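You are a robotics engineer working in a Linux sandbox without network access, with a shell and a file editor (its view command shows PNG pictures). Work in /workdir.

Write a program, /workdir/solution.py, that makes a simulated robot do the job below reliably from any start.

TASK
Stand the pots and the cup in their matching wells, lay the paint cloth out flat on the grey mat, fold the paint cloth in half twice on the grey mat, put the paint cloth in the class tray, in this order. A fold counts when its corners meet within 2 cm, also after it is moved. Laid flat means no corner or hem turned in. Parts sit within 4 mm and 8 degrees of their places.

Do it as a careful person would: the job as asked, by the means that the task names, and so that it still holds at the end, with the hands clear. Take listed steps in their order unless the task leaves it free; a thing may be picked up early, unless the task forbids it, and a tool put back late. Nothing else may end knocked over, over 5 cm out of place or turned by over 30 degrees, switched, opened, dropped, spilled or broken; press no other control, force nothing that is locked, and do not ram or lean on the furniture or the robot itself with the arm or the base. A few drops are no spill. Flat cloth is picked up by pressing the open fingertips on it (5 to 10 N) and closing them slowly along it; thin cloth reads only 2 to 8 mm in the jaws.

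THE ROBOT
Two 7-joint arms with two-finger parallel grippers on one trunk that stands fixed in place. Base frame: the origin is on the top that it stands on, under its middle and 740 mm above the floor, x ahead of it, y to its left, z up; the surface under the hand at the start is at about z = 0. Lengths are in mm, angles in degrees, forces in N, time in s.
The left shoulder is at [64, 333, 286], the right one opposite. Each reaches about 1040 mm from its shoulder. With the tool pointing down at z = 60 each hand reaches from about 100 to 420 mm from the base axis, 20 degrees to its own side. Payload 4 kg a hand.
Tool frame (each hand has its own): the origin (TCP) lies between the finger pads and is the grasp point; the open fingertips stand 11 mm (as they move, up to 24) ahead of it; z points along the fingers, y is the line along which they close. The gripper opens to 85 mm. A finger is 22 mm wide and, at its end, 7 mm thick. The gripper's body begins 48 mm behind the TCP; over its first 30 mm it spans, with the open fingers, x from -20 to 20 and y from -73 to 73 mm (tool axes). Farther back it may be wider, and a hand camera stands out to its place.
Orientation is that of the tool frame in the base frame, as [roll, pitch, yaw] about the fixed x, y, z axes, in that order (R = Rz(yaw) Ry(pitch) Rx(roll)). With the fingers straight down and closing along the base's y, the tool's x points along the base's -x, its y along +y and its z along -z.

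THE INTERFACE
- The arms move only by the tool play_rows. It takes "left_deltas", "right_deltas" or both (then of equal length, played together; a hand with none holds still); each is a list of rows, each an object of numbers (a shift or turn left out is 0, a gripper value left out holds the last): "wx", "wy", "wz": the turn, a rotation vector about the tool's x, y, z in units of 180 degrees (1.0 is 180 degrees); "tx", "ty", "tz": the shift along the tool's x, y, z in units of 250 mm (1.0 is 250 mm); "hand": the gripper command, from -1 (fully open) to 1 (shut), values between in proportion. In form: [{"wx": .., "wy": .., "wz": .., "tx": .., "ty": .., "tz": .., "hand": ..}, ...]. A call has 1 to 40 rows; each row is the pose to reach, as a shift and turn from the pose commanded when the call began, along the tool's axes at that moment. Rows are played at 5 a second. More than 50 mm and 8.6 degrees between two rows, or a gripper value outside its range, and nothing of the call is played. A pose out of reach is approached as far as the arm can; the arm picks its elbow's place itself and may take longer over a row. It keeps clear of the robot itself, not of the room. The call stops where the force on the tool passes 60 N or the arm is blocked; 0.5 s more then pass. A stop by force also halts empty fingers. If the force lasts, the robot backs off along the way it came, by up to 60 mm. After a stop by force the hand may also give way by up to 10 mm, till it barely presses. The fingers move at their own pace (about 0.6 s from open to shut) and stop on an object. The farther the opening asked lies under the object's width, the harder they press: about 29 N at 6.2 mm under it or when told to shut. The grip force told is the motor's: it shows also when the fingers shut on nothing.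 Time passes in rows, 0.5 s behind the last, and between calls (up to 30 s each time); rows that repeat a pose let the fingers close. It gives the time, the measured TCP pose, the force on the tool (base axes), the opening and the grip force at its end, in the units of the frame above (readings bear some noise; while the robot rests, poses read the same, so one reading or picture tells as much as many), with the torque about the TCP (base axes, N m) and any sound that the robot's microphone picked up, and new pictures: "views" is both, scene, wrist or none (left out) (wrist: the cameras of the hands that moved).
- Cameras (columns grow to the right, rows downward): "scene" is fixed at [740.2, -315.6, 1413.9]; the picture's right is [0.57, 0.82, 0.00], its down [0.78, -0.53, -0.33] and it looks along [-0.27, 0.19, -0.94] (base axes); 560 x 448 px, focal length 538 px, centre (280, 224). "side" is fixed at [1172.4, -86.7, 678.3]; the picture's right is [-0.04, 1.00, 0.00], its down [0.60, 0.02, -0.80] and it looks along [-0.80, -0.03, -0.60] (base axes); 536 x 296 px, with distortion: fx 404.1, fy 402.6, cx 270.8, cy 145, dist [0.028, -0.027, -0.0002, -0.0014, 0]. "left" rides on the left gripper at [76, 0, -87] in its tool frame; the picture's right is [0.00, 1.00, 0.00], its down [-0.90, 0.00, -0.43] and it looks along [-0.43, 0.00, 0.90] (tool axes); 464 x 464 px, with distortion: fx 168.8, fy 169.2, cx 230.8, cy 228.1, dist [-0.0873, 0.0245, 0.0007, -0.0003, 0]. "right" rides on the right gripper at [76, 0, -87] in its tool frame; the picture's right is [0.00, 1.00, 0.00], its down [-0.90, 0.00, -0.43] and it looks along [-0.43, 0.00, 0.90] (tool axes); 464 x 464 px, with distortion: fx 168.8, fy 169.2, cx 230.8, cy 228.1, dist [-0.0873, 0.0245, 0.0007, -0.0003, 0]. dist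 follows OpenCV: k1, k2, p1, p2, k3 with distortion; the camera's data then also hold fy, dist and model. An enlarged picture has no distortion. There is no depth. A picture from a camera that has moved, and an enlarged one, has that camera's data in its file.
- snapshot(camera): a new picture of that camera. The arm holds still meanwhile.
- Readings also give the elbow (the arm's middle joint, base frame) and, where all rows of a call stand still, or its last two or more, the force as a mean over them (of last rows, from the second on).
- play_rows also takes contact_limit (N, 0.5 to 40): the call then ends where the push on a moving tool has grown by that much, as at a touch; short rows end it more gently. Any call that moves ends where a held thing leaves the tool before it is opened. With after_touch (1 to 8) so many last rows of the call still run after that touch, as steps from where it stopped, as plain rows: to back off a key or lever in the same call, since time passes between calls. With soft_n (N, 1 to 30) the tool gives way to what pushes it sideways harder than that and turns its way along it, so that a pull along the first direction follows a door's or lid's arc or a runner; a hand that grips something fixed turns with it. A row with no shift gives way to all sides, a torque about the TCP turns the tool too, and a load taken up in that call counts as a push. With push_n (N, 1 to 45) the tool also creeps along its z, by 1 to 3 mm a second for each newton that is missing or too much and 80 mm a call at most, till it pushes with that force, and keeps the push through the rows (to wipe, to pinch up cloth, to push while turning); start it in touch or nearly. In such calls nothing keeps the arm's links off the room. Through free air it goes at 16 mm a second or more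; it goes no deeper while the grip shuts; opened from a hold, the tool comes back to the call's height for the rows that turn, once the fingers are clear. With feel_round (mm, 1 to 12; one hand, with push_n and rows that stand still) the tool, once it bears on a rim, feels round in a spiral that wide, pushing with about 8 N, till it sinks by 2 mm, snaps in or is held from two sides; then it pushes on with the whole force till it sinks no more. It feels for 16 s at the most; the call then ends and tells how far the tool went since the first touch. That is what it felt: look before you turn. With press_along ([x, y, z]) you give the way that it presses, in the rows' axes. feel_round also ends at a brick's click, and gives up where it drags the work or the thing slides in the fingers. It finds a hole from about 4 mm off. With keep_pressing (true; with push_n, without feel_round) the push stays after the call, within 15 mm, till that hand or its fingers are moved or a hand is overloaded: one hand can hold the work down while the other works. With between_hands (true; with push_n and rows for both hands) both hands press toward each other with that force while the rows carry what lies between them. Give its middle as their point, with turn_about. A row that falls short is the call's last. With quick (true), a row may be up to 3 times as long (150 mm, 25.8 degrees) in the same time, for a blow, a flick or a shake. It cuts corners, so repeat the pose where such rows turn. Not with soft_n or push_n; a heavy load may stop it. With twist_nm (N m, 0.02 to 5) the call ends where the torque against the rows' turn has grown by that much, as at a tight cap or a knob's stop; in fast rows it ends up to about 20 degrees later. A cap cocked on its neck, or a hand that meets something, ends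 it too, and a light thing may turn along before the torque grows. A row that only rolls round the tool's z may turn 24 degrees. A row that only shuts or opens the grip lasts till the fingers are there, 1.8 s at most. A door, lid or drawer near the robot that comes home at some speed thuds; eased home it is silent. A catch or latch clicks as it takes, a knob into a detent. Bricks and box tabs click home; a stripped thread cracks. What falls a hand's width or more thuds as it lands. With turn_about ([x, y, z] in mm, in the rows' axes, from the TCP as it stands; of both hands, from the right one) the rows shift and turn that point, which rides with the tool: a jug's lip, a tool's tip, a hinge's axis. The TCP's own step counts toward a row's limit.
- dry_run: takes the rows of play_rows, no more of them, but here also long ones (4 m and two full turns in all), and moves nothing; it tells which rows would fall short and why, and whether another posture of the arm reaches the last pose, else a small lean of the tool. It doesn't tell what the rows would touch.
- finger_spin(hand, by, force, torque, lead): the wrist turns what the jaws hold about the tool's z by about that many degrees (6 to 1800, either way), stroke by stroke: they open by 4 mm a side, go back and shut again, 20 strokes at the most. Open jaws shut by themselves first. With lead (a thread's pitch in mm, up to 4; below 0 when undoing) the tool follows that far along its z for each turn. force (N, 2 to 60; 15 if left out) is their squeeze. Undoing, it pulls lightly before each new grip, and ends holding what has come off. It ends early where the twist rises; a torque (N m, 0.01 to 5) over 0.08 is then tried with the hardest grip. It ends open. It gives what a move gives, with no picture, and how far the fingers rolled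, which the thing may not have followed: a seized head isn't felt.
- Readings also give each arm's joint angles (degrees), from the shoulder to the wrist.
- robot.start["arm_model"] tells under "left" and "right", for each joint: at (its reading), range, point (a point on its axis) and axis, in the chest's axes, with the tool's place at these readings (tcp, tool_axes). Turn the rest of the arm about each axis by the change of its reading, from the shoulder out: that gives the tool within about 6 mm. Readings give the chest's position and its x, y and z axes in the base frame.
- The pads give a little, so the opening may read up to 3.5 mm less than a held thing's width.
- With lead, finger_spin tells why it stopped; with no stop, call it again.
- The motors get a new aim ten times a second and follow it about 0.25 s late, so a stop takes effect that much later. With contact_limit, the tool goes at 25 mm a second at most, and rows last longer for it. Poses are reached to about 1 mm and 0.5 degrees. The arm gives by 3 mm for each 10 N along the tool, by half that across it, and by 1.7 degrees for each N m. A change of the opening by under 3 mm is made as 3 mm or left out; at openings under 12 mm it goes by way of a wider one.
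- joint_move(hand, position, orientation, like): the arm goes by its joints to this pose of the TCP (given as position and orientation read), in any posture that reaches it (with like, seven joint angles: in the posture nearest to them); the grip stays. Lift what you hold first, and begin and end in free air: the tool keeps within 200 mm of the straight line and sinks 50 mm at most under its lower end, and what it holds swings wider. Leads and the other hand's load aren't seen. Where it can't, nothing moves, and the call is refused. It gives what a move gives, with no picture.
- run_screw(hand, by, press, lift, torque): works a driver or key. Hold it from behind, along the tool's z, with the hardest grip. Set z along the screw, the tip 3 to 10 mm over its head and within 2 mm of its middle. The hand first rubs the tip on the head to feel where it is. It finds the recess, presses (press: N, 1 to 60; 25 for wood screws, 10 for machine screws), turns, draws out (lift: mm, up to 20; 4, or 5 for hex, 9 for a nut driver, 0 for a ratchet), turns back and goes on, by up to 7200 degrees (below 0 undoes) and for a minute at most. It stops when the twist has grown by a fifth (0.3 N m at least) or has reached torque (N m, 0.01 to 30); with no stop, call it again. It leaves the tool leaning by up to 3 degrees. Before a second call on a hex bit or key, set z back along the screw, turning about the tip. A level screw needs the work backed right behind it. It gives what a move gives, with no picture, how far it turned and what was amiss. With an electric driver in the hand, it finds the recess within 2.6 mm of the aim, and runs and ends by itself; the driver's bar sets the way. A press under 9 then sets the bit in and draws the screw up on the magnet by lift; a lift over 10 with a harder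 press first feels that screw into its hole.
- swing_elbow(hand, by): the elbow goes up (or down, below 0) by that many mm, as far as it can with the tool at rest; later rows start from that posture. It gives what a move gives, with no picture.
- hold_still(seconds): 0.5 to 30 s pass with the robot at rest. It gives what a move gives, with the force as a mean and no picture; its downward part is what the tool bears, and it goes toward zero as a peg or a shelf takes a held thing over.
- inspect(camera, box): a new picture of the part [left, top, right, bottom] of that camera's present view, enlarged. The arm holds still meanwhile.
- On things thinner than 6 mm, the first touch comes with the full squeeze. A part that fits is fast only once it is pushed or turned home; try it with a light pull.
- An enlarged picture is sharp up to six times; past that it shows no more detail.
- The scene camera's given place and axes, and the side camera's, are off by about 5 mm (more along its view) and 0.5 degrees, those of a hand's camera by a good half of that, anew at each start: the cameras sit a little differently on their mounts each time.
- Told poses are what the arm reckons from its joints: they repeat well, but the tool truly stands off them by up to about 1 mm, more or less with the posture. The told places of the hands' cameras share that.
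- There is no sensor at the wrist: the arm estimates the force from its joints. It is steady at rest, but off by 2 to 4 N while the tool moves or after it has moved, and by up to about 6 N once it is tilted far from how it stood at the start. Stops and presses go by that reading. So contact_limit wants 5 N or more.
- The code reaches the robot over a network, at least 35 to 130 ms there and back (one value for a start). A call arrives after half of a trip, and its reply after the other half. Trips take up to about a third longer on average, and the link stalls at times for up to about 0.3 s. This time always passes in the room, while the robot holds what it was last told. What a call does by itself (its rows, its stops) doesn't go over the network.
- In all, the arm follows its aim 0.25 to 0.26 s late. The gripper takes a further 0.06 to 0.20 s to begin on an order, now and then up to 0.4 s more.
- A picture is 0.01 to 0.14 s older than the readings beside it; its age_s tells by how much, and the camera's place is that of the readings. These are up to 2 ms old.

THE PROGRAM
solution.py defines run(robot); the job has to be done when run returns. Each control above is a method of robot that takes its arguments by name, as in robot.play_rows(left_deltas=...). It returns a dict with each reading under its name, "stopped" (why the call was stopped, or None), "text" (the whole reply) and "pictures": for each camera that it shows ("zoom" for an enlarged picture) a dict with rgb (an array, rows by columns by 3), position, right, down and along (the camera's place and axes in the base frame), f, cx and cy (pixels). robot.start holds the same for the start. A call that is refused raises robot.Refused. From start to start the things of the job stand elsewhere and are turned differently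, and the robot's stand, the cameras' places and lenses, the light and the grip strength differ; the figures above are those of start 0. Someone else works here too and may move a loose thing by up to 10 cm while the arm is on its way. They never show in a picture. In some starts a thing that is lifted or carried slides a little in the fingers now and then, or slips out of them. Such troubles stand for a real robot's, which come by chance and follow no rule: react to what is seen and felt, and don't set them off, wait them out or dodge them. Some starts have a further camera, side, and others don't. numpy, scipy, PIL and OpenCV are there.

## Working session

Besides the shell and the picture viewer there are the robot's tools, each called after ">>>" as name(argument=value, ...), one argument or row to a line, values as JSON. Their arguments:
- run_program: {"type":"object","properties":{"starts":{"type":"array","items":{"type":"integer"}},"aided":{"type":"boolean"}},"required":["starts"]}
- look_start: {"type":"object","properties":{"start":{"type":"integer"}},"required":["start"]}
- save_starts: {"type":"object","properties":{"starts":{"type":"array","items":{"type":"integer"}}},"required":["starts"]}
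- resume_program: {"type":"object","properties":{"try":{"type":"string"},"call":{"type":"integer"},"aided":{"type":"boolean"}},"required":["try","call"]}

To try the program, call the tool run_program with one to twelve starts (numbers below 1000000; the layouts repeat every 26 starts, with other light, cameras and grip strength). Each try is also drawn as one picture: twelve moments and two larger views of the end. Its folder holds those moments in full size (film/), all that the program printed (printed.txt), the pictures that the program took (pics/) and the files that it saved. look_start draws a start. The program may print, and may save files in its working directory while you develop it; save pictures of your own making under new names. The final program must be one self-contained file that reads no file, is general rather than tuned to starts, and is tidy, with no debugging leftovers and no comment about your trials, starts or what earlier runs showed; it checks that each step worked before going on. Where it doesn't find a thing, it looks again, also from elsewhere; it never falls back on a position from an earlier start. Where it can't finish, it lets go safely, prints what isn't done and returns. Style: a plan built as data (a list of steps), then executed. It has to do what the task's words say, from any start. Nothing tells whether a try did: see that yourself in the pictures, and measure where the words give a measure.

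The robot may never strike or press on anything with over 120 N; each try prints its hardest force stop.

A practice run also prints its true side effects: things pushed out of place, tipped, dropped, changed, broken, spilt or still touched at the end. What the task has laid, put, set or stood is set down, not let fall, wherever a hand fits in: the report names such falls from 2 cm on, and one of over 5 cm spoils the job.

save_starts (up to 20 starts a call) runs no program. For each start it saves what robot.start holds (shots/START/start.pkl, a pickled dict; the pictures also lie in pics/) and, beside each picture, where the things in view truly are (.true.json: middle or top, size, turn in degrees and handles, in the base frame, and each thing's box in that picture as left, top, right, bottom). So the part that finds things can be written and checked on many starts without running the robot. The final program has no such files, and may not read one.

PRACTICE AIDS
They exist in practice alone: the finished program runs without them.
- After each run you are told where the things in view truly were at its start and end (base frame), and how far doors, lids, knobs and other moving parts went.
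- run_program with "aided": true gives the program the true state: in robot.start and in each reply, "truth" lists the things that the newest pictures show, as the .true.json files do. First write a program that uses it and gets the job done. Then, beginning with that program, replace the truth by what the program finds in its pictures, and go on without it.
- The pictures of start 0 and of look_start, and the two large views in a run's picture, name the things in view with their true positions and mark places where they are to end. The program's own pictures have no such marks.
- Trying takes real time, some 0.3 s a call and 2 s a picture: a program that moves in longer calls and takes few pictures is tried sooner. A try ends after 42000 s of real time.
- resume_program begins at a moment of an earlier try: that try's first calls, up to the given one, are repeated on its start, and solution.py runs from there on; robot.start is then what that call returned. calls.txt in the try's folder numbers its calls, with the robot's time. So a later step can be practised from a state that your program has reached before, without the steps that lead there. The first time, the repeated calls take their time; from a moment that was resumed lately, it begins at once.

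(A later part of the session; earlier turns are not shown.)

```bash
cd /workdir
cat src/g_hands.py
```

```text
TIP = tip_ahead(0)
Pinch = collections.namedtuple("Pinch", "xy across force gap scoops waits", defaults=(8.0, 50.0, False, False))
Move = collections.namedtuple("Move", "cost pinches paths note", defaults=(None,))
Plan = collections.namedtuple("Plan", "cost poses ways move")


class Mishap(Exception):
    """Something that went wrong with the cloth and is put right by starting afresh."""


class NoWay(Mishap):
    """A move that the arms can't make."""


def tip_pose(point, yaw, lean):
    pose = Pose((0, 0, 0), yaw, lean)
    return pose.but(p=point - TIP * pose.axes[:, 2])


def tip_of(pose):
    return pose.p + TIP * pose.axes[:, 2]


def pressed(pose, gap, depth):
    """The pose with the fingertips, at this opening, that much lower than the shut ones were."""
    return pose.shifted((TIP - tip_ahead(gap)) * pose.axes[:, 2] - depth * UP)


def easy(hand, pose):
    """Whether the arm reaches the pose with room to move on in any direction."""
    joints, spare = posture(hand, pose)
    return spare > 9 and joints[3] > 34


def eased(hand, point, yaw, apart=(0.0, 0.0)):
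    """The pose with the fingertips at a point that leans as little as the arm's joints allow, or None.

    An upright upper arm lets the elbow wander, so that is worth some more lean."""
    outward, found = unit(point[:2] - SHOULDER[hand][:2]), None
    for lean in sorted(range(-72, 49, 6), key=abs):
        pose = tip_pose(point, yaw, apart + lean * outward)
        if found and abs(lean) > norm(found.lean - apart) + 20:
            break
        if easy(hand, pose):
            if posture(hand, pose)[0][1] > 5:
                return pose
            found = found or pose
    return found


def raised(hand, pose, height=110.0):
    """The pose with the fingertips lifted to at least this height."""
    tip = tip_of(pose)
    return pose if tip[2] > height else eased(hand, at(tip, height), pose.yaw, pose.lean) or pose.but(z=height + TIP)


def pinch_pose(hand, pinch, yaw, apart, posts):
    """The pose in which both fingertips bear alike, or None. In a scoop, the rear one stands beside the cloth."""
    least = apart @ along(yaw)
    for tilt in sorted(range(-48, 49, 6), key=lambda tilt: abs(tilt - least)):
        point = at(pinch.xy, 11 * abs(math.sin(math.radians(tilt))) + 2 * pinch.scoops)
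        pose = wound(hand, tip_pose(point, yaw, tilt * along(yaw) - 6 * pinch.scoops * along(pinch.across)))
        if easy(hand, pose) and clearance(pose, pinch.gap, posts) > 8:
            return pose
    return None


def leans_apart(points):
    """How each of two hands that work close together leans away from the other."""
    if len(points) < 2:
        return {hand: np.zeros(2) for hand in points}
    between = (points["left"][:2] - points["right"][:2])
    lean = unit(between) * np.clip((230 - norm(between)) / 6, 0, 20)
    return {"left": lean, "right": -lean}


def follow(starts, paths):
    """Each hand's poses along its path of (fingertip point, turn since the start), or None."""
    ways = {hand: [] for hand in paths}
    for stage in zip(*paths.values()):
        aparts = leans_apart({hand: point for hand, (point, _) in zip(paths, stage)})
        for hand, (point, turn) in zip(paths, stage):
            ways[hand].append(eased(hand, point, starts[hand].yaw + turn, aparts[hand]))
            if ways[hand][-1] is None:
                return None
    return ways


def camera_over(hand, place, height, aside=(0.0, 0.0)):
    """Poses in which the hand's camera looks down on a place, from that far to the side of it."""
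    outward = unit(place - SHOULDER[hand][:2])
    slant = unit(aside) * math.degrees(math.atan2(norm(aside), height))
    options = []
    for lean, turn, beyond in itertools.product(range(-40, 31, 10), (180, 130, 230, 90, 270), range(-210, 141, 70)):
        pose = Pose((0, 0, 0), heading(outward) + turn, slant + lean * outward)
        pose = pose.but(p=at(place + aside + beyond * outward, height) - pose.axes @ CAMERA_ON_TOOL)
        if easy(hand, pose):
            upright = max(10 - posture(hand, pose)[0][1], 0)
            options.append((3 * abs(lean) + 0.2 * abs(turn - 180) + abs(beyond) + 20 * upright, pose))
    return [pose for _, pose in sorted(options, key=lambda option: option[0])]


class ClothHands:
    """Pinches cloth with one hand or both, carries it and lets it go."""

    def __init__(self, rig):
        self.rig = rig
        self.held = set()
        self.pinning = set()
        self.posts = ROBOT_POSTS

    def tip(self, hand):
        return tip_of(self.rig.pose(hand))

    def approach(self, goals):
        """Ways through the air to these poses; a hand that is neither sent nor busy goes out of the way."""
        ways = {}
        for hand in set(HANDS) - self.held - self.pinning:
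            here, goal = self.rig.pose(hand), goals.get(hand, PARK[hand])
            if hand in goals or norm(here.p - goal.p) > 30:
                lifted = raised(hand, here)
                ways[hand] = [lifted] + swing(hand, lifted, raised(hand, goal)) + [goal]
        count = max(map(len, ways.values()), default=0)
        return {hand: way[:-1] + way[-1:] * (count + 1 - len(way)) for hand, way in ways.items()}

    def go(self, ways, **options):
        """Moves along the ways; a stop, or cloth that has left the fingers, is a mishap."""
        stopped = ways and self.rig.move(ways, **options)
        lost = {hand for hand in self.held if self.rig.gap(hand) < 0.35}
        self.held -= lost
        if lost or stopped:
            raise Mishap(f"the cloth left the {lost.pop()} hand" if lost else stopped)

    def hover(self, hand, place, height):
        """Brings the hand's camera over a place, clear of the other hand."""
        self.reset_elbows()
        keeper, aside = self.rig.pose(other(hand)), np.zeros(2)
        if other(hand) in self.held:
            aside = unit(place - keeper.p[:2]) * max(230 - norm(place - keeper.p[:2]), 0)
        for pose in camera_over(hand, place, height, aside):
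            if other(hand) not in self.held or room_between(pose, keeper) > 50:
                return self.go(self.approach({hand: pose}), gap=FULL_GAP, rest=1, views="wrist")
        raise NoWay("no hand can look at the cloth")

    def look(self, hand, place, radius):
        self.hover(hand, place, 60 + 1.55 * radius)
        view = self.rig.zoom(hand, place, radius)
        self.reset_elbows()
        return view

    def reset_elbows(self, limit=50):
        """A free arm whose elbow has wandered far to the side goes out of the way and takes it up again."""
        for hand in set(HANDS) - self.held:
            if abs(self.rig.now[hand + "_joint angles"][2]) > limit:
                self.go(self.approach({hand: PARK[hand]}))
                self.rig.reset_elbow(hand, PARK[hand], limit)

    def plan(self, moves):
        """The easiest of these moves that the robot can play, if need be with its elbows set right."""
        moves = sorted(moves, key=lambda move: move.cost)
        plan = self.easiest(moves, 0)
        if moves and not plan:
            self.reset_elbows(12)
            plan = self.easiest(moves, 150)
        if not plan:
            raise NoWay("the hands found no way to take the cloth")
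        return plan

    def easiest(self, moves, leeway):
        plans = []
        for move in moves:
            if len(plans) >= 6 and move.cost > sorted(plan.cost for plan in plans)[2] + leeway:
                break
            places = {hand: move.pinches[hand].xy if hand in move.pinches else self.tip(hand) for hand in move.paths}
            for sides in itertools.product((-90, 90), repeat=len(move.pinches)):
                poses = {hand: pinch_pose(hand, pinch, pinch.across + side, leans_apart(places)[hand], self.posts)
                         for (hand, pinch), side in zip(move.pinches.items(), sides)}
                starts = {hand: poses.get(hand, self.rig.pose(hand)) for hand in move.paths}
                ways = None if None in poses.values() else follow(starts, move.paths)
                if ways:
                    strain = self.strain({hand: [starts[hand]] + ways[hand] for hand in ways})
                    plans.append(Plan(move.cost + strain, poses, ways, move))
        failed = collections.Counter()
        for plan in sorted(plans, key=lambda plan: plan.cost):
            start = tuple((hand, *pose.p.round(), round(pose.yaw)) for hand, pose in plan.poses.items())
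            if plan.cost < 1000 and failed[start] < (3 if start else 12) and failed.total() < 12:
                log("  plan", len(plans), round(plan.cost), round(plan.move.cost), plan.move.note, {h: (round(p.yaw), p.lean.round().tolist()) for h, p in plan.poses.items()})  #D
                if self.playable(plan):
                    return plan
                failed[start] += 1
        return None

    def playable(self, plan):
        before = self.approach({hand: pose.shifted(45 * UP) for hand, pose in plan.poses.items()})
        counts = [max(map(len, part.values()), default=0) for part in (before, plan.ways)]
        whole = {}
        for hand in {*before, *plan.ways}:
            way = before.get(hand, [self.rig.pose(hand)] * counts[0]) or [self.rig.pose(hand)]
            way = way + [plan.poses.get(hand, way[-1])]
            whole[hand] = way + plan.ways.get(hand, way[-1:] * counts[1])
        count = min(map(len, whole.values()))
        return self.rig.reachable({hand: way[-count:] for hand, way in whole.items()})

    def strain(self, ways):
        """What speaks against these ways: leans, far turns of the wrists, and hands or arms in each other's way."""
        cost = 0.0
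        for hand, way in ways.items():
            cost += norm(way[0].lean) + np.mean([norm(pose.lean) for pose in way]) + norm(way[-1].lean)
            cost += 0.05 * abs(way[0].yaw - self.rig.pose(hand).yaw)
            cost += 0.3 * max(max(-pose.p[1] * np.sign(SHOULDER[hand][1]) + 0.3 * pose.p[2] for pose in way) - 300, 0)
            cost += 0.3 * max(max(abs(pose.yaw - azimuth(hand, pose) - 180) for pose in way) - 120, 0)
        if len(ways) == 2:
            pairs = list(zip(ways["left"], ways["right"]))
            cost += 0.5 * max(max(right.p[1] - left.p[1] + 40 for left, right in pairs), 0)
            room = min(room_between(*pair) for pair in pairs)
            cost += max(50 - room, 0) + 1000 * (room < 8)
        return cost

    def pinch(self, plan):
        """Makes the planned pinches; one that waits takes the ridge that the other hand has raised."""
        pinches = plan.move.pinches
        wide = max(pinch.gap for pinch in pinches.values())
        self.go(self.approach({hand: pose.shifted(45 * UP) for hand, pose in plan.poses.items()}), gap=wide)
        first = {hand: pose for hand, pose in plan.poses.items() if not pinches[hand].waits}
        self.close(first, pinches, wide)
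        if len(first) < len(pinches):
            self.go({hand: pose.shifted(V["raise"] * UP) for hand, pose in first.items()}, speed=60)
            if V.get("snap"): V["snap"]("ridge")  #D
            self.close({hand: pose for hand, pose in plan.poses.items() if hand not in first}, pinches, wide)
            if V.get("snap"): V["snap"]("closed")  #D

    def close(self, poses, pinches, wide):
        """Presses the open fingertips on the cloth and closes them along it. In a scoop, the front one stands still."""
        rig, tracks = self.rig, {}
        stopped = rig.play({hand: [(pressed(pose, wide, depth), wide) for depth in (-25, -12, -6, -2, 1, 2, 2, 2)]
                            for hand, pose in poses.items()}, pressing=True)
        if stopped:
            raise Mishap(stopped)
        for hand, pose in poses.items():
            pinch = pinches[hand]
            depth = 2 + np.clip(0.6 * (pinch.force - rig.now[hand + "_ft_force"][2]), -1, 8)
            log("   press", hand, rig.now[hand + "_ft_force"][2], round(depth, 1))  #D
            creep = at(along(pinch.across), 0) * pinch.scoops / 2
            tracks[hand] = [(pressed(pose, gap, depth).shifted(creep * (wide - max(gap, 8))), gap)
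                            for gap in (wide, wide, *np.linspace(wide, 13, round(wide / 7))[1:], 0, 0)]
        self.held |= set(tracks)
        stopped = rig.play(tracks, pressing=True)
        log("PINCH", wide, {h: (rig.gap(h), round(rig.now[h + "_ft_force"][2])) for h in tracks})  #D
        if stopped:
            raise Mishap(stopped)
        self.go({})

    def carry(self, plan, first, last=None, **options):
        self.go({hand: way[first:last] for hand, way in plan.ways.items()}, **options)

    def stretch(self, limit):
        """Moves the hands apart till the cloth between them is taut; returns their distance."""
        between = self.tip("left") - self.tip("right")
        step = unit(between) * max(limit - norm(between), 2) / 2
        self.rig.move({hand: self.rig.pose(hand).shifted(sign * step) for hand, sign in zip(HANDS, (1, -1))},
                      speed=25, contact_limit=6)
        self.go({})
        return norm(self.tip("left") - self.tip("right"))

    def release(self, hands, forward=(0.0, 0.0), wide=45):
        """Opens the fingers and tips the pleat over to the front."""
        self.held -= set(hands)
        steps = [(0, 0, 20), (0, 1, wide), (0, 2, wide), (8, 8, wide), (14, 25, wide), (14, 60, wide)]
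        self.rig.play({hand: [(self.rig.pose(hand).shifted(at(np.multiply(forward, away), up)), gap)
                              for away, up, gap in steps] for hand in hands})

    def pin(self, hand, place, shift):
        """Presses the shut fingertips on the cloth; returns the way along which they can draw it by this shift."""
        path = [(at(place + share * shift, 0), 0) for share in (0, 0.5, 1)]
        starts = [wound(hand, Pose(at(place, TIP), self.rig.pose(hand).yaw + turn)) for turn in (0, 40, -40, 90, -90)]
        for ways in filter(None, (follow({hand: start}, {hand: path}) for start in starts)):
            way = [pose.shifted((np.abs(pose.axes[2, :2]) @ (11, 7) - 1.8) * UP) for pose in ways[hand]]
            self.go(self.approach({hand: way[0].shifted(12 * UP)}), gap=0)
            self.go({hand: way[0]}, speed=25, pressing=True)
            self.pinning.add(hand)
            return way[1:]
        raise NoWay("the hands found no way to draw the cloth")

    def draw(self, ways):
        """Draws the pinned cloth along the table and lifts the fingertips off it."""
        self.go(ways, speed=70, rest=1, pressing=True)
        self.pinning.clear()
        self.go({hand: [way[-1].shifted(up * UP) for up in (10, 50)] for hand, way in ways.items()})


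def room_between(left, right):
    """The least room between the two hands."""
    balls = hand_balls(50)
    centres = [pose.p + balls[:, :3] @ pose.axes.T for pose in (left, right)]
    return float((np.linalg.norm(centres[0][:, None] - centres[1], axis=2) - balls[:, 3:] - balls[:, 3]).min())
```

```bash
cd /workdir; cat src/a_motion.py src/f_sight.py
```

```text
import collections
import copy
import functools
import itertools
import math

import cv2
import numpy as np
from scipy import ndimage, optimize
from scipy.spatial.transform import Rotation

HANDS = ("left", "right")
SHOULDER = {"left": np.array([60.0, 330.0, 286.0]), "right": np.array([60.0, -330.0, 286.0])}
UPPER_ARM, FOREARM, WRIST_TO_TCP = 421.0, 314.0, 309.5
FINGERS_DOWN = np.diag([-1.0, 1.0, -1.0])
FULL_GAP = 85.0
ROWS_PER_S = 5


def norm(v):
    return float(np.linalg.norm(v))


def unit(v):
    v = np.asarray(v, float)
    return v / max(norm(v), 1e-9)


def heading(v):
    return math.degrees(math.atan2(v[1], v[0]))


def along(degrees):
    return np.array([math.cos(math.radians(degrees)), math.sin(math.radians(degrees))])


def cross(a, b):
    return np.array([a[1] * b[2] - a[2] * b[1], a[2] * b[0] - a[0] * b[2], a[0] * b[1] - a[1] * b[0]])


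def wrap(degrees):
    return (degrees + 180.0) % 360.0 - 180.0


def at(xy, z):
    return np.array([xy[0], xy[1], z], float)


def tip_ahead(gap):
    """How far the fingertips stand ahead of the TCP at this opening."""
    return 24.3 - 57.2 * (1 - math.sqrt(1 - (gap / 114.3 - 0.09) ** 2))


class Pose:
    """A tool pose: the fingers point down, turned by yaw, then leant over.

    At yaw 0 the jaws close along y and the camera is on the -x side. Yaw is not wrapped, so
    that it also tells how the wrist is wound. lean is a level vector in degrees that points
    to where the wrist leans."""

    def __init__(self, p, yaw, lean=(0.0, 0.0)):
        self.p, self.yaw, self.lean = np.array(p, float), float(yaw), np.array(lean, float)

    def axes(self):
        tilt = cv2.Rodrigues(np.radians([-self.lean[1], self.lean[0], 0.0]))[0]
        return tilt @ cv2.Rodrigues(np.radians([0.0, 0.0, self.yaw]))[0] @ FINGERS_DOWN

    def but(self, p=None, z=None, yaw=None, lean=None):
        p = self.p if p is None else p
        return Pose(p if z is None else at(p, z), self.yaw if yaw is None else yaw,
                    self.lean if lean is None else lean)

    def shifted(self, by):
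        return self.but(p=self.p + by)

    def toward(self, other, share):
        return Pose(self.p + (other.p - self.p) * share, self.yaw + (other.yaw - self.yaw) * share,
                    self.lean + (other.lean - self.lean) * share)


def azimuth(hand, pose):
    return heading(pose.p - WRIST_TO_TCP * pose.axes[:, 2] - SHOULDER[hand])


def wound(hand, pose):
    """The same pose, with the winding of the yaw that the wrist's range allows."""
    base = azimuth(hand, pose)
    return pose.but(yaw=base + (pose.yaw - base) % 360.0)


def posture(hand, pose):
    """Joint angles with the elbow up, and the degrees to spare at the tightest joint."""
    axes = pose.axes
    tool = axes[:, 2]
    reach = pose.p - WRIST_TO_TCP * tool - SHOULDER[hand]
    span = norm(reach)
    cosine = (span ** 2 - UPPER_ARM ** 2 - FOREARM ** 2) / (2 * UPPER_ARM * FOREARM)
    if abs(cosine) >= 1:
        return None, -abs(span - 490.0) / 5
    elbow = math.acos(cosine)
    shoulder = math.acos(reach[2] / span) - math.atan2(FOREARM * math.sin(elbow), UPPER_ARM + FOREARM * cosine)
    out = unit(at(reach, 0))
    side = cross([0, 0, 1], out)
    fore = out * math.sin(shoulder + elbow) + at((0, 0), math.cos(shoulder + elbow))
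    hinge = unit(cross(fore, tool))
    twist = math.degrees(math.atan2(cross(side, hinge) @ fore, side @ hinge))
    bend = math.degrees(math.acos(np.clip(fore @ tool, -1, 1)))
    roll = math.degrees(math.atan2(cross(hinge, -axes[:, 1]) @ tool, -hinge @ axes[:, 1]))
    expected = heading(out) + 180.0 - pose.yaw
    roll = expected + wrap(roll - expected)
    sign = 1 if hand == "left" else -1
    joints = [-sign * heading(out), math.degrees(shoulder), 0.0, math.degrees(elbow), sign * twist, bend, sign * roll]
    spare = min(145 - joints[3], joints[3] - 12, 117 - bend, bend, 175 - abs(roll), 175 - abs(twist))
    return joints, spare


def swing(hand, start, end):
    """Poses from start to end that take the wrist round the arm's base, with the lean turning along."""
    def polar(pose):
        wrist = (pose.p - WRIST_TO_TCP * pose.axes[:, 2] - SHOULDER[hand])[:2]
        lean = [pose.lean @ along(pose.yaw), pose.lean @ along(pose.yaw + 90)]
        return np.array([norm(wrist), heading(wrist), pose.p[2], pose.yaw, *lean])

    a, b = polar(start), polar(end)
    count = 1 + int(max(abs(b[1] - a[1]) / 15, abs(b[3] - a[3]) / 40))
    poses = []
    for k in range(1, count + 1):
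        radius, bearing, z, yaw, ahead, aside = a + (b - a) * k / count
        pose = Pose((0, 0, 0), yaw, ahead * along(yaw) + aside * along(yaw + 90))
        wrist = SHOULDER[hand][:2] + radius * along(bearing)
        poses.append(pose.but(p=wrist + WRIST_TO_TCP * pose.axes[:2, 2], z=z))
    return poses


class Trouble(Exception):
    """A step that can't be done."""


class Rig:
    """Moves the two arms through poses in the base frame."""

    def __init__(self, robot):
        self.robot = robot
        self.now = robot.start
        self.aim = {}
        self.mount = {hand: np.zeros(6) for hand in HANDS}

    def call(self, name, **arguments):
        reply = getattr(self.robot, name)(**arguments)
        if "left_position" in reply:
            self.now = reply
        return reply

    def pose(self, hand):
        axes = Rotation.from_euler("xyz", self.now[hand + "_orientation"], degrees=True).as_matrix()
        up = -axes[:, 2]
        pose = Pose(self.now[hand + "_position"], 0.0, unit(up[:2]) * math.degrees(math.acos(min(up[2], 1.0))))
        yaw = heading((pose.axes @ FINGERS_DOWN).T @ -axes[:, 0])
        roll = self.now[hand + "_joint angles"][6] * (1 if hand == "left" else -1)
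        expected = azimuth(hand, pose.but(yaw=yaw)) + 180.0 - roll
        return pose.but(yaw=expected + wrap(yaw - expected))

    def gap(self, hand):
        return self.now[hand + "_finger_gap"]

    def origin(self, hand):
        """The commanded pose: the reading, unless the hand was left pressing on something."""
        return self.aim.get(hand) or self.pose(hand)

    def rows(self, hand, track):
        start = self.origin(hand)
        back = start.axes.T
        rows = []
        for pose, gap in track:
            shift = back @ (pose.p - start.p) / 250.0
            turn = Rotation.from_matrix(back @ pose.axes).as_rotvec() / math.pi
            row = dict(zip(("tx", "ty", "tz", "wx", "wy", "wz"), map(float, [*shift, *turn])))
            if gap is not None:
                row["hand"] = float(np.clip(1 - 2 * gap / FULL_GAP, -1, 1))
            rows.append(row)
        return rows

    def play(self, tracks, pressing=False, **options):
        """Plays a (pose, gap) for each row; returns why it was stopped, or None."""
        for first in range(0, len(next(iter(tracks.values()))), 40):
            parts = {hand: track[first:first + 40] for hand, track in tracks.items()}
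            reply = self.call("play_rows", **{h + "_deltas": self.rows(h, t) for h, t in parts.items()}, **options)
            for hand, part in parts.items():
                self.aim[hand] = part[-1][0] if pressing and not reply["stopped"] else None
            trace(self, tracks)  #D
            if reply["stopped"]:
                return reply["stopped"]
        return None

    def tracks(self, ways, speed, gap=None, turn_rate=40.0):
        """Rows through each hand's list of poses, with the hands in step."""
        here = {hand: self.origin(hand) for hand in ways}
        tracks = {hand: [] for hand in ways}
        for stage in zip(*ways.values()):
            goal = dict(zip(ways, stage))
            seconds = max(max(norm(goal[h].p - here[h].p) / speed,
                              math.hypot(goal[h].yaw - here[h].yaw, norm(goal[h].lean - here[h].lean)) / turn_rate)
                          for h in ways)
            count = max(1, math.ceil(seconds * ROWS_PER_S))
            for hand in ways:
                tracks[hand] += [(here[hand].toward(goal[hand], (k + 1) / count), gap) for k in range(count)]
            here = goal
        return tracks

    def move(self, ways, speed=220.0, gap=None, rest=0, **options):
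        ways = {hand: way if isinstance(way, list) else [way] for hand, way in ways.items()}
        tracks = self.tracks(ways, speed, gap)
        return self.play({hand: track + track[-1:] * rest for hand, track in tracks.items()}, **options)

    def jump(self, hand, pose, like=None):
        """Goes by the joints to a pose, with the elbow up."""
        self.call("joint_move", hand=hand, position=[float(v) for v in pose.p],
                  orientation=[float(v) for v in Rotation.from_matrix(pose.axes).as_euler("xyz", degrees=True)],
                  like=[float(v) for v in (like or posture(hand, pose)[0])])
        self.aim[hand] = None

    def reset_elbow(self, hand, pose, limit=22):
        """If the elbow has wandered to the side, goes to a pose in free air with it up again."""
        if abs(self.now[hand + "_joint angles"][2]) < limit:
            return False
        here = self.pose(hand)
        self.move({hand: here.but(z=max(here.p[2], 220))})
        try:
            self.jump(hand, pose)
        except self.robot.Refused as why:
            log("   jump refused", why)  #D
            return False
        trace(self, [hand], "elbow")  #D
        return True

    def reachable(self, ways):
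        """Whether the robot itself finds every pose of these ways in reach and clear of its body."""
        rows = {hand + "_deltas": self.rows(hand, [(pose, None) for pose in way]) for hand, way in ways.items()}
        try:
            text = self.call("dry_run", **rows)["text"]
            log("   dry:", text[:150])  #D
            return "fall short" not in text
        except self.robot.Refused as why:
            log("   dry refused", why)  #D
            return False

    def view(self, camera):
        """The camera's picture from the last call, or else a new one."""
        picture = (self.now.get("pictures") or {}).get(camera)
        return self.as_view(camera, picture or self.call("snapshot", camera=camera)["pictures"][camera])

    def as_view(self, camera, picture):
        return View(picture, self.gap(camera)).remounted(self.mount[camera]) if camera in HANDS else View(picture)

    def zoom(self, camera, centre, radius):
        """An enlarged picture of a circle on the table."""
        view = self.view(camera)
        pixels = view.pixels([at(centre + radius * along(turn), 0) for turn in range(0, 360, 30)])
        size = view.rgb.shape[1::-1]
        box = np.clip([pixels.min(axis=0), pixels.max(axis=0)], 0, size).round().astype(int).ravel().tolist()
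        return self.as_view(camera, self.call("inspect", camera=camera, box=box)["pictures"]["zoom"])


LONG, SHORT = 391.0, 272.0
STRIPES = (26.0, 41.5)


def spots(firsts, seconds):
    return np.array(list(itertools.product(firsts, seconds)), float)


def sides_of(quad):
    return np.linalg.norm(np.roll(quad, -1, axis=0) - quad, axis=1)


class Corner(collections.namedtuple("Corner", "xy course side score tip")):
    """A corner of the cloth. Its long hem runs along course; its short hem goes off to the left (side 1) or right."""

    def place(self, on_long, on_short):
        return self.xy + on_long * along(self.course) + on_short * along(self.course + 90 * self.side)

    @property
    def sure(self):
        return self.score - 0.3 * (1 - self.tip)


class ClothSight:
    """What one picture shows of the cloth, on a level raster."""

    STRIPE_RUN = np.arange(4, 80, 8)
    LOOKS_OF_CORNER = (("plain", spots((4, 11, 18), STRIPE_RUN[2:])),
                       ("red", spots(STRIPES, STRIPE_RUN)),
                       ("plain", spots((33.7, 50), STRIPE_RUN)),
                       ("bare", spots((-4, -9), np.arange(-4, 80, 8))),
                       ("bare", spots(np.arange(-4, 54, 8), (-4, -9))))
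    TIP = np.array([(6.0, 6.0), (5.0, 10.0), (10.0, 5.0)])

    def __init__(self, view, centre, radius=330.0, height=1.0):
        self.grid = grid = Grid.around(centre, radius, 1.5)
        points = grid.points(height)
        self.seen = view.sample(view.clear, points) > 0.99
        r, g, b = np.log(view.sample(cv2.GaussianBlur(view.rgb, (0, 0), 0.5), points) + 6.0).transpose(2, 0, 1)
        tones = np.stack([r - g, b - g, g])
        inked = self.seen & (np.abs(tones[1] + 0.16) < 0.16)
        lines = ndimage.white_tophat(tones[0], 9) > 0.1
        from_bold, from_print = (ndimage.distance_transform_edt(~(inked & printed)) * grid.step
                                 for printed in (tones[0] > 0.52, (tones[0] > 0.52) | lines))
        beside = self.seen & (from_bold > 3) & (from_bold < 9) & (np.abs(tones[0]) < 0.14) & (tones[1] < -0.02)
        beige = np.median(tones[:, beside], axis=1) if beside.sum() > 60 else (0.02, -0.12, np.percentile(g, 97))
        red, blue, light = tones - np.reshape(beige, (3, 1, 1))
        hue = np.maximum.reduce([blue / 0.18, (blue + 0.057 * red) / -0.24, red / -0.15, red / 0.16 * (from_print > 5)])
        dark = ramp(light + 1.08 * np.maximum(red, 0) * (from_print <= 5), 0.0, -0.45)
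        bare = ramp(0.65 * hue + 0.35 * dark, 0.3, 0.7)
        self.picture = view.sample(view.rgb, points)  #D
        self.maps = {"cloth": (1 - bare) * self.seen, "bare": bare * self.seen}
        self.maps["red"] = self.maps["cloth"] * ramp(red, 0.15, 0.5)
        self.maps["plain"] = self.maps["cloth"] - self.maps["red"]

    def values(self, kind, xy):
        cells = np.moveaxis(self.grid.cell(xy), -1, 0)
        return ndimage.map_coordinates(self.maps[kind], cells, order=1)

    def patch(self):
        """The raster cells of the one patch of cloth that bears the most print."""
        solid = ndimage.binary_opening(self.maps["cloth"] > 0.5, iterations=3)
        solid = ndimage.binary_closing(solid, iterations=2)
        labels, count = ndimage.label(solid)
        weights = ndimage.sum(self.maps["red"] * ndimage.binary_dilation(self.maps["plain"] > 0.8, iterations=3) + 0.02,
                              labels, np.arange(1, count + 1))
        if count == 0 or weights.max() < 80:
            return np.zeros_like(solid)
        return ndimage.binary_fill_holes(labels == 1 + np.argmax(weights))

    def places(self, inset=0):
        """The places on the patch that lie at least this far inside it."""
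        return self.grid.place(np.argwhere(ndimage.distance_transform_edt(self.patch) * self.grid.step > inset))

    @property
    def centre(self):
        return self.places().mean(axis=0) if self.patch.any() else None

    @property
    def share(self):
        """The patch's area as a share of the whole cloth's."""
        return self.patch.sum() * self.grid.step ** 2 / (LONG * SHORT)

    @property
    def cut_off(self):
        """Whether the patch reaches to where the picture ends."""
        return bool((self.patch & ~ndimage.binary_erosion(self.seen, iterations=6)).any())

    def likeness(self, xy, course, side):
        """How well each part of a corner's pattern matches, for arrays of places and courses."""
        turn = np.radians(course)[..., None, None]
        ahead = np.concatenate([np.cos(turn), np.sin(turn)], -1)
        aside = side * np.concatenate([-np.sin(turn), np.cos(turn)], -1)
        return np.array([self.values(kind, xy[..., None, :] + at[:, :1] * ahead + at[:, 1:] * aside).mean(axis=-1)
                         for kind, at in self.LOOKS_OF_CORNER + (("plain", self.TIP),)])

    def corner_near(self, xy, course, side):
        def misfit(trial):
            parts = self.likeness(trial[:2], trial[2], side)
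            edges = self.values("cloth", [Corner(trial[:2], trial[2], side, 0, 0).place(*at) for at in hems])
            return -parts[:5].sum() - 0.3 * parts[5] + 0.5 * np.abs(edges - 0.5).mean()

        hems = np.vstack([spots([0], range(24, 70, 9)), spots(range(24, 58, 6), [0])])
        first = np.array([*xy, course])
        best = optimize.minimize(misfit, first, method="Nelder-Mead", options={
            "initial_simplex": first + np.vstack([np.zeros(3), 3 * np.eye(3)]), "xatol": 0.2, "fatol": 0.003}).x
        parts = self.likeness(best[:2], best[2], side)
        return Corner(best[:2], wrap(best[2]), side, float(parts[:5].prod() ** 0.5), float(parts[5]))

    def corners(self):
        """The corners that lie open with nothing around them, the clearest first."""
        share = self.grid.ring_mean(self.patch.astype(np.float32), 30)
        outside = ndimage.distance_transform_edt(~self.patch) * self.grid.step
        places = self.grid.place(2 * np.argwhere(((share > 0.1) & (share < 0.36) & (outside < 16))[::2, ::2]))
        courses = np.arange(0.0, 360.0, 6.0)
        found = []
        for side in (1, -1):
            scores = self.likeness(places[:, None], courses[None], side)[:5].prod(axis=0)
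            while scores.size and scores.max() > 0.15:
                place, course = np.unravel_index(np.argmax(scores), scores.shape)
                found.append(self.corner_near(places[place], courses[course], side))
                scores[np.linalg.norm(places - places[place], axis=1) < 35] = 0
        found = [corner for corner in found if corner.sure > 0.55]
        found += [corner for corner in self.frame if all(norm(corner.xy - seen.xy) > 20 for seen in found)
                  and self.values("cloth", [corner.place(8, 45), corner.place(45, 8)]).min() > 0.5]
        return sorted(found, key=lambda corner: -corner.sure)

    def frame(self):
        """If the cloth lies flat but for its corners: where these belong, in turn and beginning with a long hem."""
        if self.share < 0.9:
            return []
        quad = self.outline()
        quad = np.roll(quad, np.argmax(sides_of(quad)) % 2, axis=0)
        if np.abs(sides_of(quad) - [LONG, SHORT] * 2).max() > 10:
            return []
        courses = [heading(quad[k ^ 1] - quad[k]) for k in range(4)]
        return [Corner(xy, course, np.sign(wrap(heading(quad.mean(axis=0) - xy) - course)), 0.9, 0.0)
                for xy, course in zip(quad, courses)]

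    def tips(self):
        """The points at which the patch sticks out, as corners of no known side. Stripes speak for a true corner."""
        places, tips = self.places(), []
        for turn in range(0, 360, 20) if len(places) else ():
            xy = places[np.argmax(places @ along(turn))]
            near = places[np.linalg.norm(places - xy, axis=1) < 70]
            pointed = 1 - len(near) * self.grid.step ** 2 / (math.pi * 70 ** 2 / 2)
            score = 0.6 * min(pointed, 0.5) + min(self.values("red", near).mean(), 0.15)
            tips.append(Corner(xy, heading(near.mean(axis=0) - xy), 0, score, 1.0))
        tips.sort(key=lambda tip: -tip.score)
        return [tip for k, tip in enumerate(tips) if all(norm(tip.xy - better.xy) > 40 for better in tips[:k])]

    def hems(self):
        """Pairs of open corners with a whole hem between them, and that hem's length."""
        for first, second in itertools.combinations(self.corners, 2):
            line = second.xy - first.xy
            for length, turn in ((LONG, 0), (SHORT, 90)):
                askew = max(abs(wrap(first.course + turn * first.side - heading(line))),
                            abs(wrap(second.course + turn * second.side - heading(-line))))
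                if first.side != second.side and -45 < norm(line) - length < 12 and askew < 25:
                    yield first, second, length

    def lies_flat(self):
        """Whether the whole cloth shows, with no corner or hem turned in."""
        whole = [corner for corner in self.corners if corner.score > 0.6 and corner.tip > 0.85]
        if not self.frame or not all(any(norm(place.xy - c.xy) < 8 for c in whole) for place in self.frame):
            return False
        quad = np.array([corner.place(8, 8) for corner in self.frame])
        cover = [self.values("cloth", np.linspace(a, b, 60)) for a, b in zip(quad, np.roll(quad, -1, axis=0))]
        return ndimage.uniform_filter1d(np.concatenate(cover), 6).min() > 0.5

    def outline(self):
        """The corners, in turn, of the four straight lines that fit the patch's rim."""
        rims, _ = cv2.findContours(self.patch.astype(np.uint8), cv2.RETR_EXTERNAL, cv2.CHAIN_APPROX_NONE)
        rim = self.grid.place(max(rims, key=len)[:, 0, ::-1]).astype(np.float32)
        quad = cv2.boxPoints(cv2.minAreaRect(rim)).astype(float)
        for reach in (25, 8):
            lines = []
            for a, b in zip(quad, np.roll(quad, -1, axis=0)):
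                way = unit(b - a)
                on, off = (rim - a) @ way, (rim - a) @ (-way[1], way[0])
                near = rim[(np.abs(off) < reach) & (on > 12) & (on < norm(b - a) - 12)]
                fit = cv2.fitLine(near, cv2.DIST_HUBER, 0, 0.01, 0.01).ravel() if len(near) > 20 else (*way, *a)
                lines.append(cross((fit[2], fit[3], 1), (fit[2] + fit[0], fit[3] + fit[1], 1)))
            meets = np.array([cross(lines[k - 1], lines[k]) for k in range(4)], float)
            quad = meets[:, :2] / meets[:, 2:]
        return quad + [unit(xy - quad.mean(axis=0)) for xy in quad]


Mat = collections.namedtuple("Mat", "centre far edge")
MAT_SIZE = np.array([500.0, 540.0])


def find_mat(view):
    """The grey mat's middle, the x of its far side and that of the table's edge beyond it (or None)."""
    grid = Grid((0, -500), (950, 700), 3.0)
    seen = view.sample(view.clear, grid.points())
    red, blue, light = (view.sample(tone, grid.points()) for tone in view.tones)
    grey = ramp(blue, -0.08, -0.02) * ramp(np.abs(red + 0.04), 0.16, 0.10) * ramp(np.abs(light + 0.1), 0.6, 0.4)
    wood = ramp(red, 0.10, 0.16) * ramp(blue, -0.15, -0.25)
    size = (MAT_SIZE / grid.step).round().astype(int)
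    score = cv2.blur(((grey - wood) * seen).astype(np.float32), tuple(size[::-1]), borderType=cv2.BORDER_CONSTANT)
    centre, share = grid.peak(score)
    if share < 0.3:
        return None
    far = centre[0] + MAT_SIZE[0] / 2
    beside = (np.abs(grid.y - centre[1]) < 220) & (seen > 0.99)
    profile = (blue * beside).sum(axis=1) / np.maximum(beside.sum(axis=1), 1)
    rise = np.convolve(profile, [0.25] * 4 + [0] + [-0.25] * 4, "same")
    rise *= (np.abs(grid.x[:, 0] - far - 95) < 80) & (ndimage.minimum_filter1d(beside.sum(axis=1), 11) > 40)
    return Mat(centre, far, grid.x[np.argmax(rise), 0] if rise.max() > 0.06 else None)
```

```bash
cd /workdir; cat src/x_dev.py src/e15.py src/e17.py src/e4.py; cat xr.sh sh.sh
```

```text
import time
T0 = time.time()
def log(*a):
    with open('log.txt', 'a') as f: print(*a, file=f)
def thing(r, name):
    return [t for t in (r.get('truth') or []) if t['name'].startswith(name)]
def true_xy(g, v):
    t = thing(g.now, v.paint + ' ')
    return t[0]['centre'] if t else ''
def trace(g, hands, tag=''):
    L = g.now; g.n = getattr(g, 'n', 0) + 1
    log(f"     .{tag} t={L['t']} R{time.time()-T0:.0f}", *[f"{h[0]}:{L[h+'_position']} F{[round(v) for v in L[h+'_ft_force']]} g{L[h+'_finger_gap']} q{[round(v) for v in L[h+'_joint angles']]}".replace(', ',',') for h in hands], ' '.join(L.get('pictures') or {}))
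    for l in L['text'].split('\n'):
        if not l.startswith(('t:', 'left_', 'right_', 'chest', 'left joints', 'right joints')): log('       !', l[:220])
def truth(g, r=None, quiet=False):
    t = thing(r or g.now, 'paint cloth')
    if not t:
        t = thing(g.call('snapshot', camera='scene'), 'paint cloth')
    if t:
        t = t[0]; g.open = t.get('lies_open')
        if not quiet: log('  TRUE cloth', {k: v for k, v in t.items() if k not in ('name', 'box', 'corners')})
        return np.array(t['own_corners']), np.array(t['centre'])
V = dict(rounds=12, deep=41, sgap=50, sforce=10, **{'raise': 15})
def short_truth(g, r=None):
    t = thing(r or g.now, 'paint cloth')
    if t: g.C = np.array(t[0]['own_corners']); g.open = t[0].get('lies_open')
    return (str(np.array(t[0]['own_corners']).round().astype(int).tolist()).replace(' ', ''), t[0].get('lies_open')) if t else None
def overtime():
    if time.time() - T0 > V.get('cap', 3000): raise Trouble('time')
def peek(W, tag):
    if V.get('peek', True):
        r = W.rig.call('snapshot', camera='scene'); log('PEEK', tag, r.get('t'), short_truth(W.rig, r))
    overtime()
def report(W, sight, hand):
    g = W.rig; g.k = getattr(g, 'k', 0) + 1; T = short_truth(g); C = g.C[:, :2] if T else np.zeros((4, 2))
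    log('SIGHT', g.k, hand, g.now['t'], T, [(int(np.argmin(np.linalg.norm(C - k.xy, axis=1))), round(float(np.min(np.linalg.norm(C - k.xy, axis=1)))), k.side, round(k.score, 2), round(k.tip, 1)) for k in sight.corners])
    G = sight.grid; im = np.ascontiguousarray(sight.picture.astype(np.uint8)); px = lambda p: tuple(int(round(x)) for x in G.cell(p)[::-1])
    for k in sight.corners:
        cv2.line(im, px(k.place(-5, -5)), px(k.place(55, -5)), (0, 255, 0), 1); cv2.line(im, px(k.place(-5, -5)), px(k.place(-5, 80)), (0, 255, 0), 1)
    for k, p in enumerate(C): cv2.circle(im, px(p), 4, [(0, 255, 0), (0, 255, 255), (0, 0, 255), (255, 0, 255)][k], 1)
    cv2.imwrite('sight%02d.png' % g.k, im[::-1, ::-1, ::-1])
    overtime()
import os, re
def run(robot):
    g = Rig(robot); log(os.getcwd())
    S = int(re.search(r'start(\d+)', os.getcwd())[1])
    V.update(rounds=16, cap=3600)
    log('V', V, thing(robot.start, 'grey mat')[0]['top'])
    try:
        P = PotWork(g); P.find_wells(); W = ClothWork(g, P)
        W.find_mat()
        W.lay_flat(); C = g.C[:, :2]
        log('FLAT', g.now['t'], g.open, np.round([norm(C[i] - C[(i + 1) % 4]) for i in range(4)]))
        W.fold_once(); C = g.C[:, :2]
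        log('MISMATCH1', round(norm(C[0] - C[1])), round(norm(C[2] - C[3])))
        W.fold_twice(); C = g.C[:, :2]
        log('MISMATCH2', round(max(norm(p - q) for p in C for q in C)))
        P.check_tray(); W.put_in_tray(); C = g.C[:, :2]
        log('MISMATCH3', round(max(norm(p - q) for p in C for q in C)), g.now['t'])
    except Exception as e:
        import traceback; log(traceback.format_exc())
import os, re
def mism(g): return round(max(norm(p - q) for p in g.C[:, :2] for q in g.C[:, :2]))
def run(robot):
    global SECOND_FOLD
    g = Rig(robot); S = int(re.search(r'start(\d+)', os.getcwd())[1]); V.update(cap=1500)
    tray, mount, mat = {13: ([495.66, -313.28], [-0.88, 2.07, 3.25, -0.07, 0.74, 0.47], (411., 166.)), 2: ([496.24, -263.52], [-0.63, -1.03, 0.52, 0.1, -0.13, 0], (411., 223.)), 25: ([446.52, -361.58], [-0.96, -2.25, 5.06, 0.19, -0.23, -0.06], (360., 121.))}[S]
    try:
        g.mount['right'] = np.array(mount)
        P = PotWork.__new__(PotWork); P.rig = g; P.tray = Tray(tray, 0, []); W = ClothWork(g, P)
        W.mat = Mat(np.array(mat), mat[0] + 250, mat[0] + 290); W.place = np.array([W.mat.far - 28 - 98, W.middle])
        def snap(tag):
            v = g.zoom('right', tip_of(g.pose('right'))[:2] + (5, 0), 55); cv2.imwrite('x_%s.png' % tag, v.rgb.astype(np.uint8)[:, :, ::-1]); log('SNAP', tag, short_truth(g))
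        V['snap'] = snap
        W.folded(FIRST_FOLD, 2)
        W.fold_twice(); log('MISMATCH2', mism(g))
        if mism(g) < 30: W.put_in_tray(); log('MISMATCH3', mism(g), g.now['t'])
    except Exception as e:
        import traceback; log(traceback.format_exc())
def run(robot):
    g = Rig(robot); W = PotWork(g)
    W.find_wells()
    for v in [CUP] + POTS:
        try: W.stand(v)
        except Trouble as e:
            print('trouble', e)
    log('POTS DONE', len(W.stood))
d=$(ls -d runs/$1_start*); grep -v '^     \.\|plan\|dry' $d/log.txt | sed 's/, /,/g' | cut -c1-130
python3 - $d <<'PY'
import sys,glob,cv2,numpy as np
fs=sorted(glob.glob(sys.argv[1]+'/x_*.png'))[::-1]+sorted(glob.glob(sys.argv[1]+'/sight*.png'))[1:]
ims=[cv2.imread(f) for f in fs]; ims=[cv2.resize(i,(int(i.shape[1]*300/i.shape[0]),300),interpolation=cv2.INTER_AREA) for i in ims]
if ims: cv2.imwrite('v/a.png',np.hstack(ims))
PY
#!/bin/sh
# short log: sh.sh RUN START [pattern]
grep -E "${3:-^(V|MAT|SIGHT|PINCH|SPAN|PEEK (edge|over)|MISHAP|FLAT|FOLD|MISM|.*Trouble|.*Error|   sides|  plan)}" runs/$1_start$2/log.txt | sed 's/Corner(xy=array(\([^)]*\)), course=np.float64(\([-0-9]*\)[^)]*)[^)]*)/K/; s/np.float64//g; s/, /,/g; s/array([^)]*)//g' | cut -c1-${W:-190}
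```

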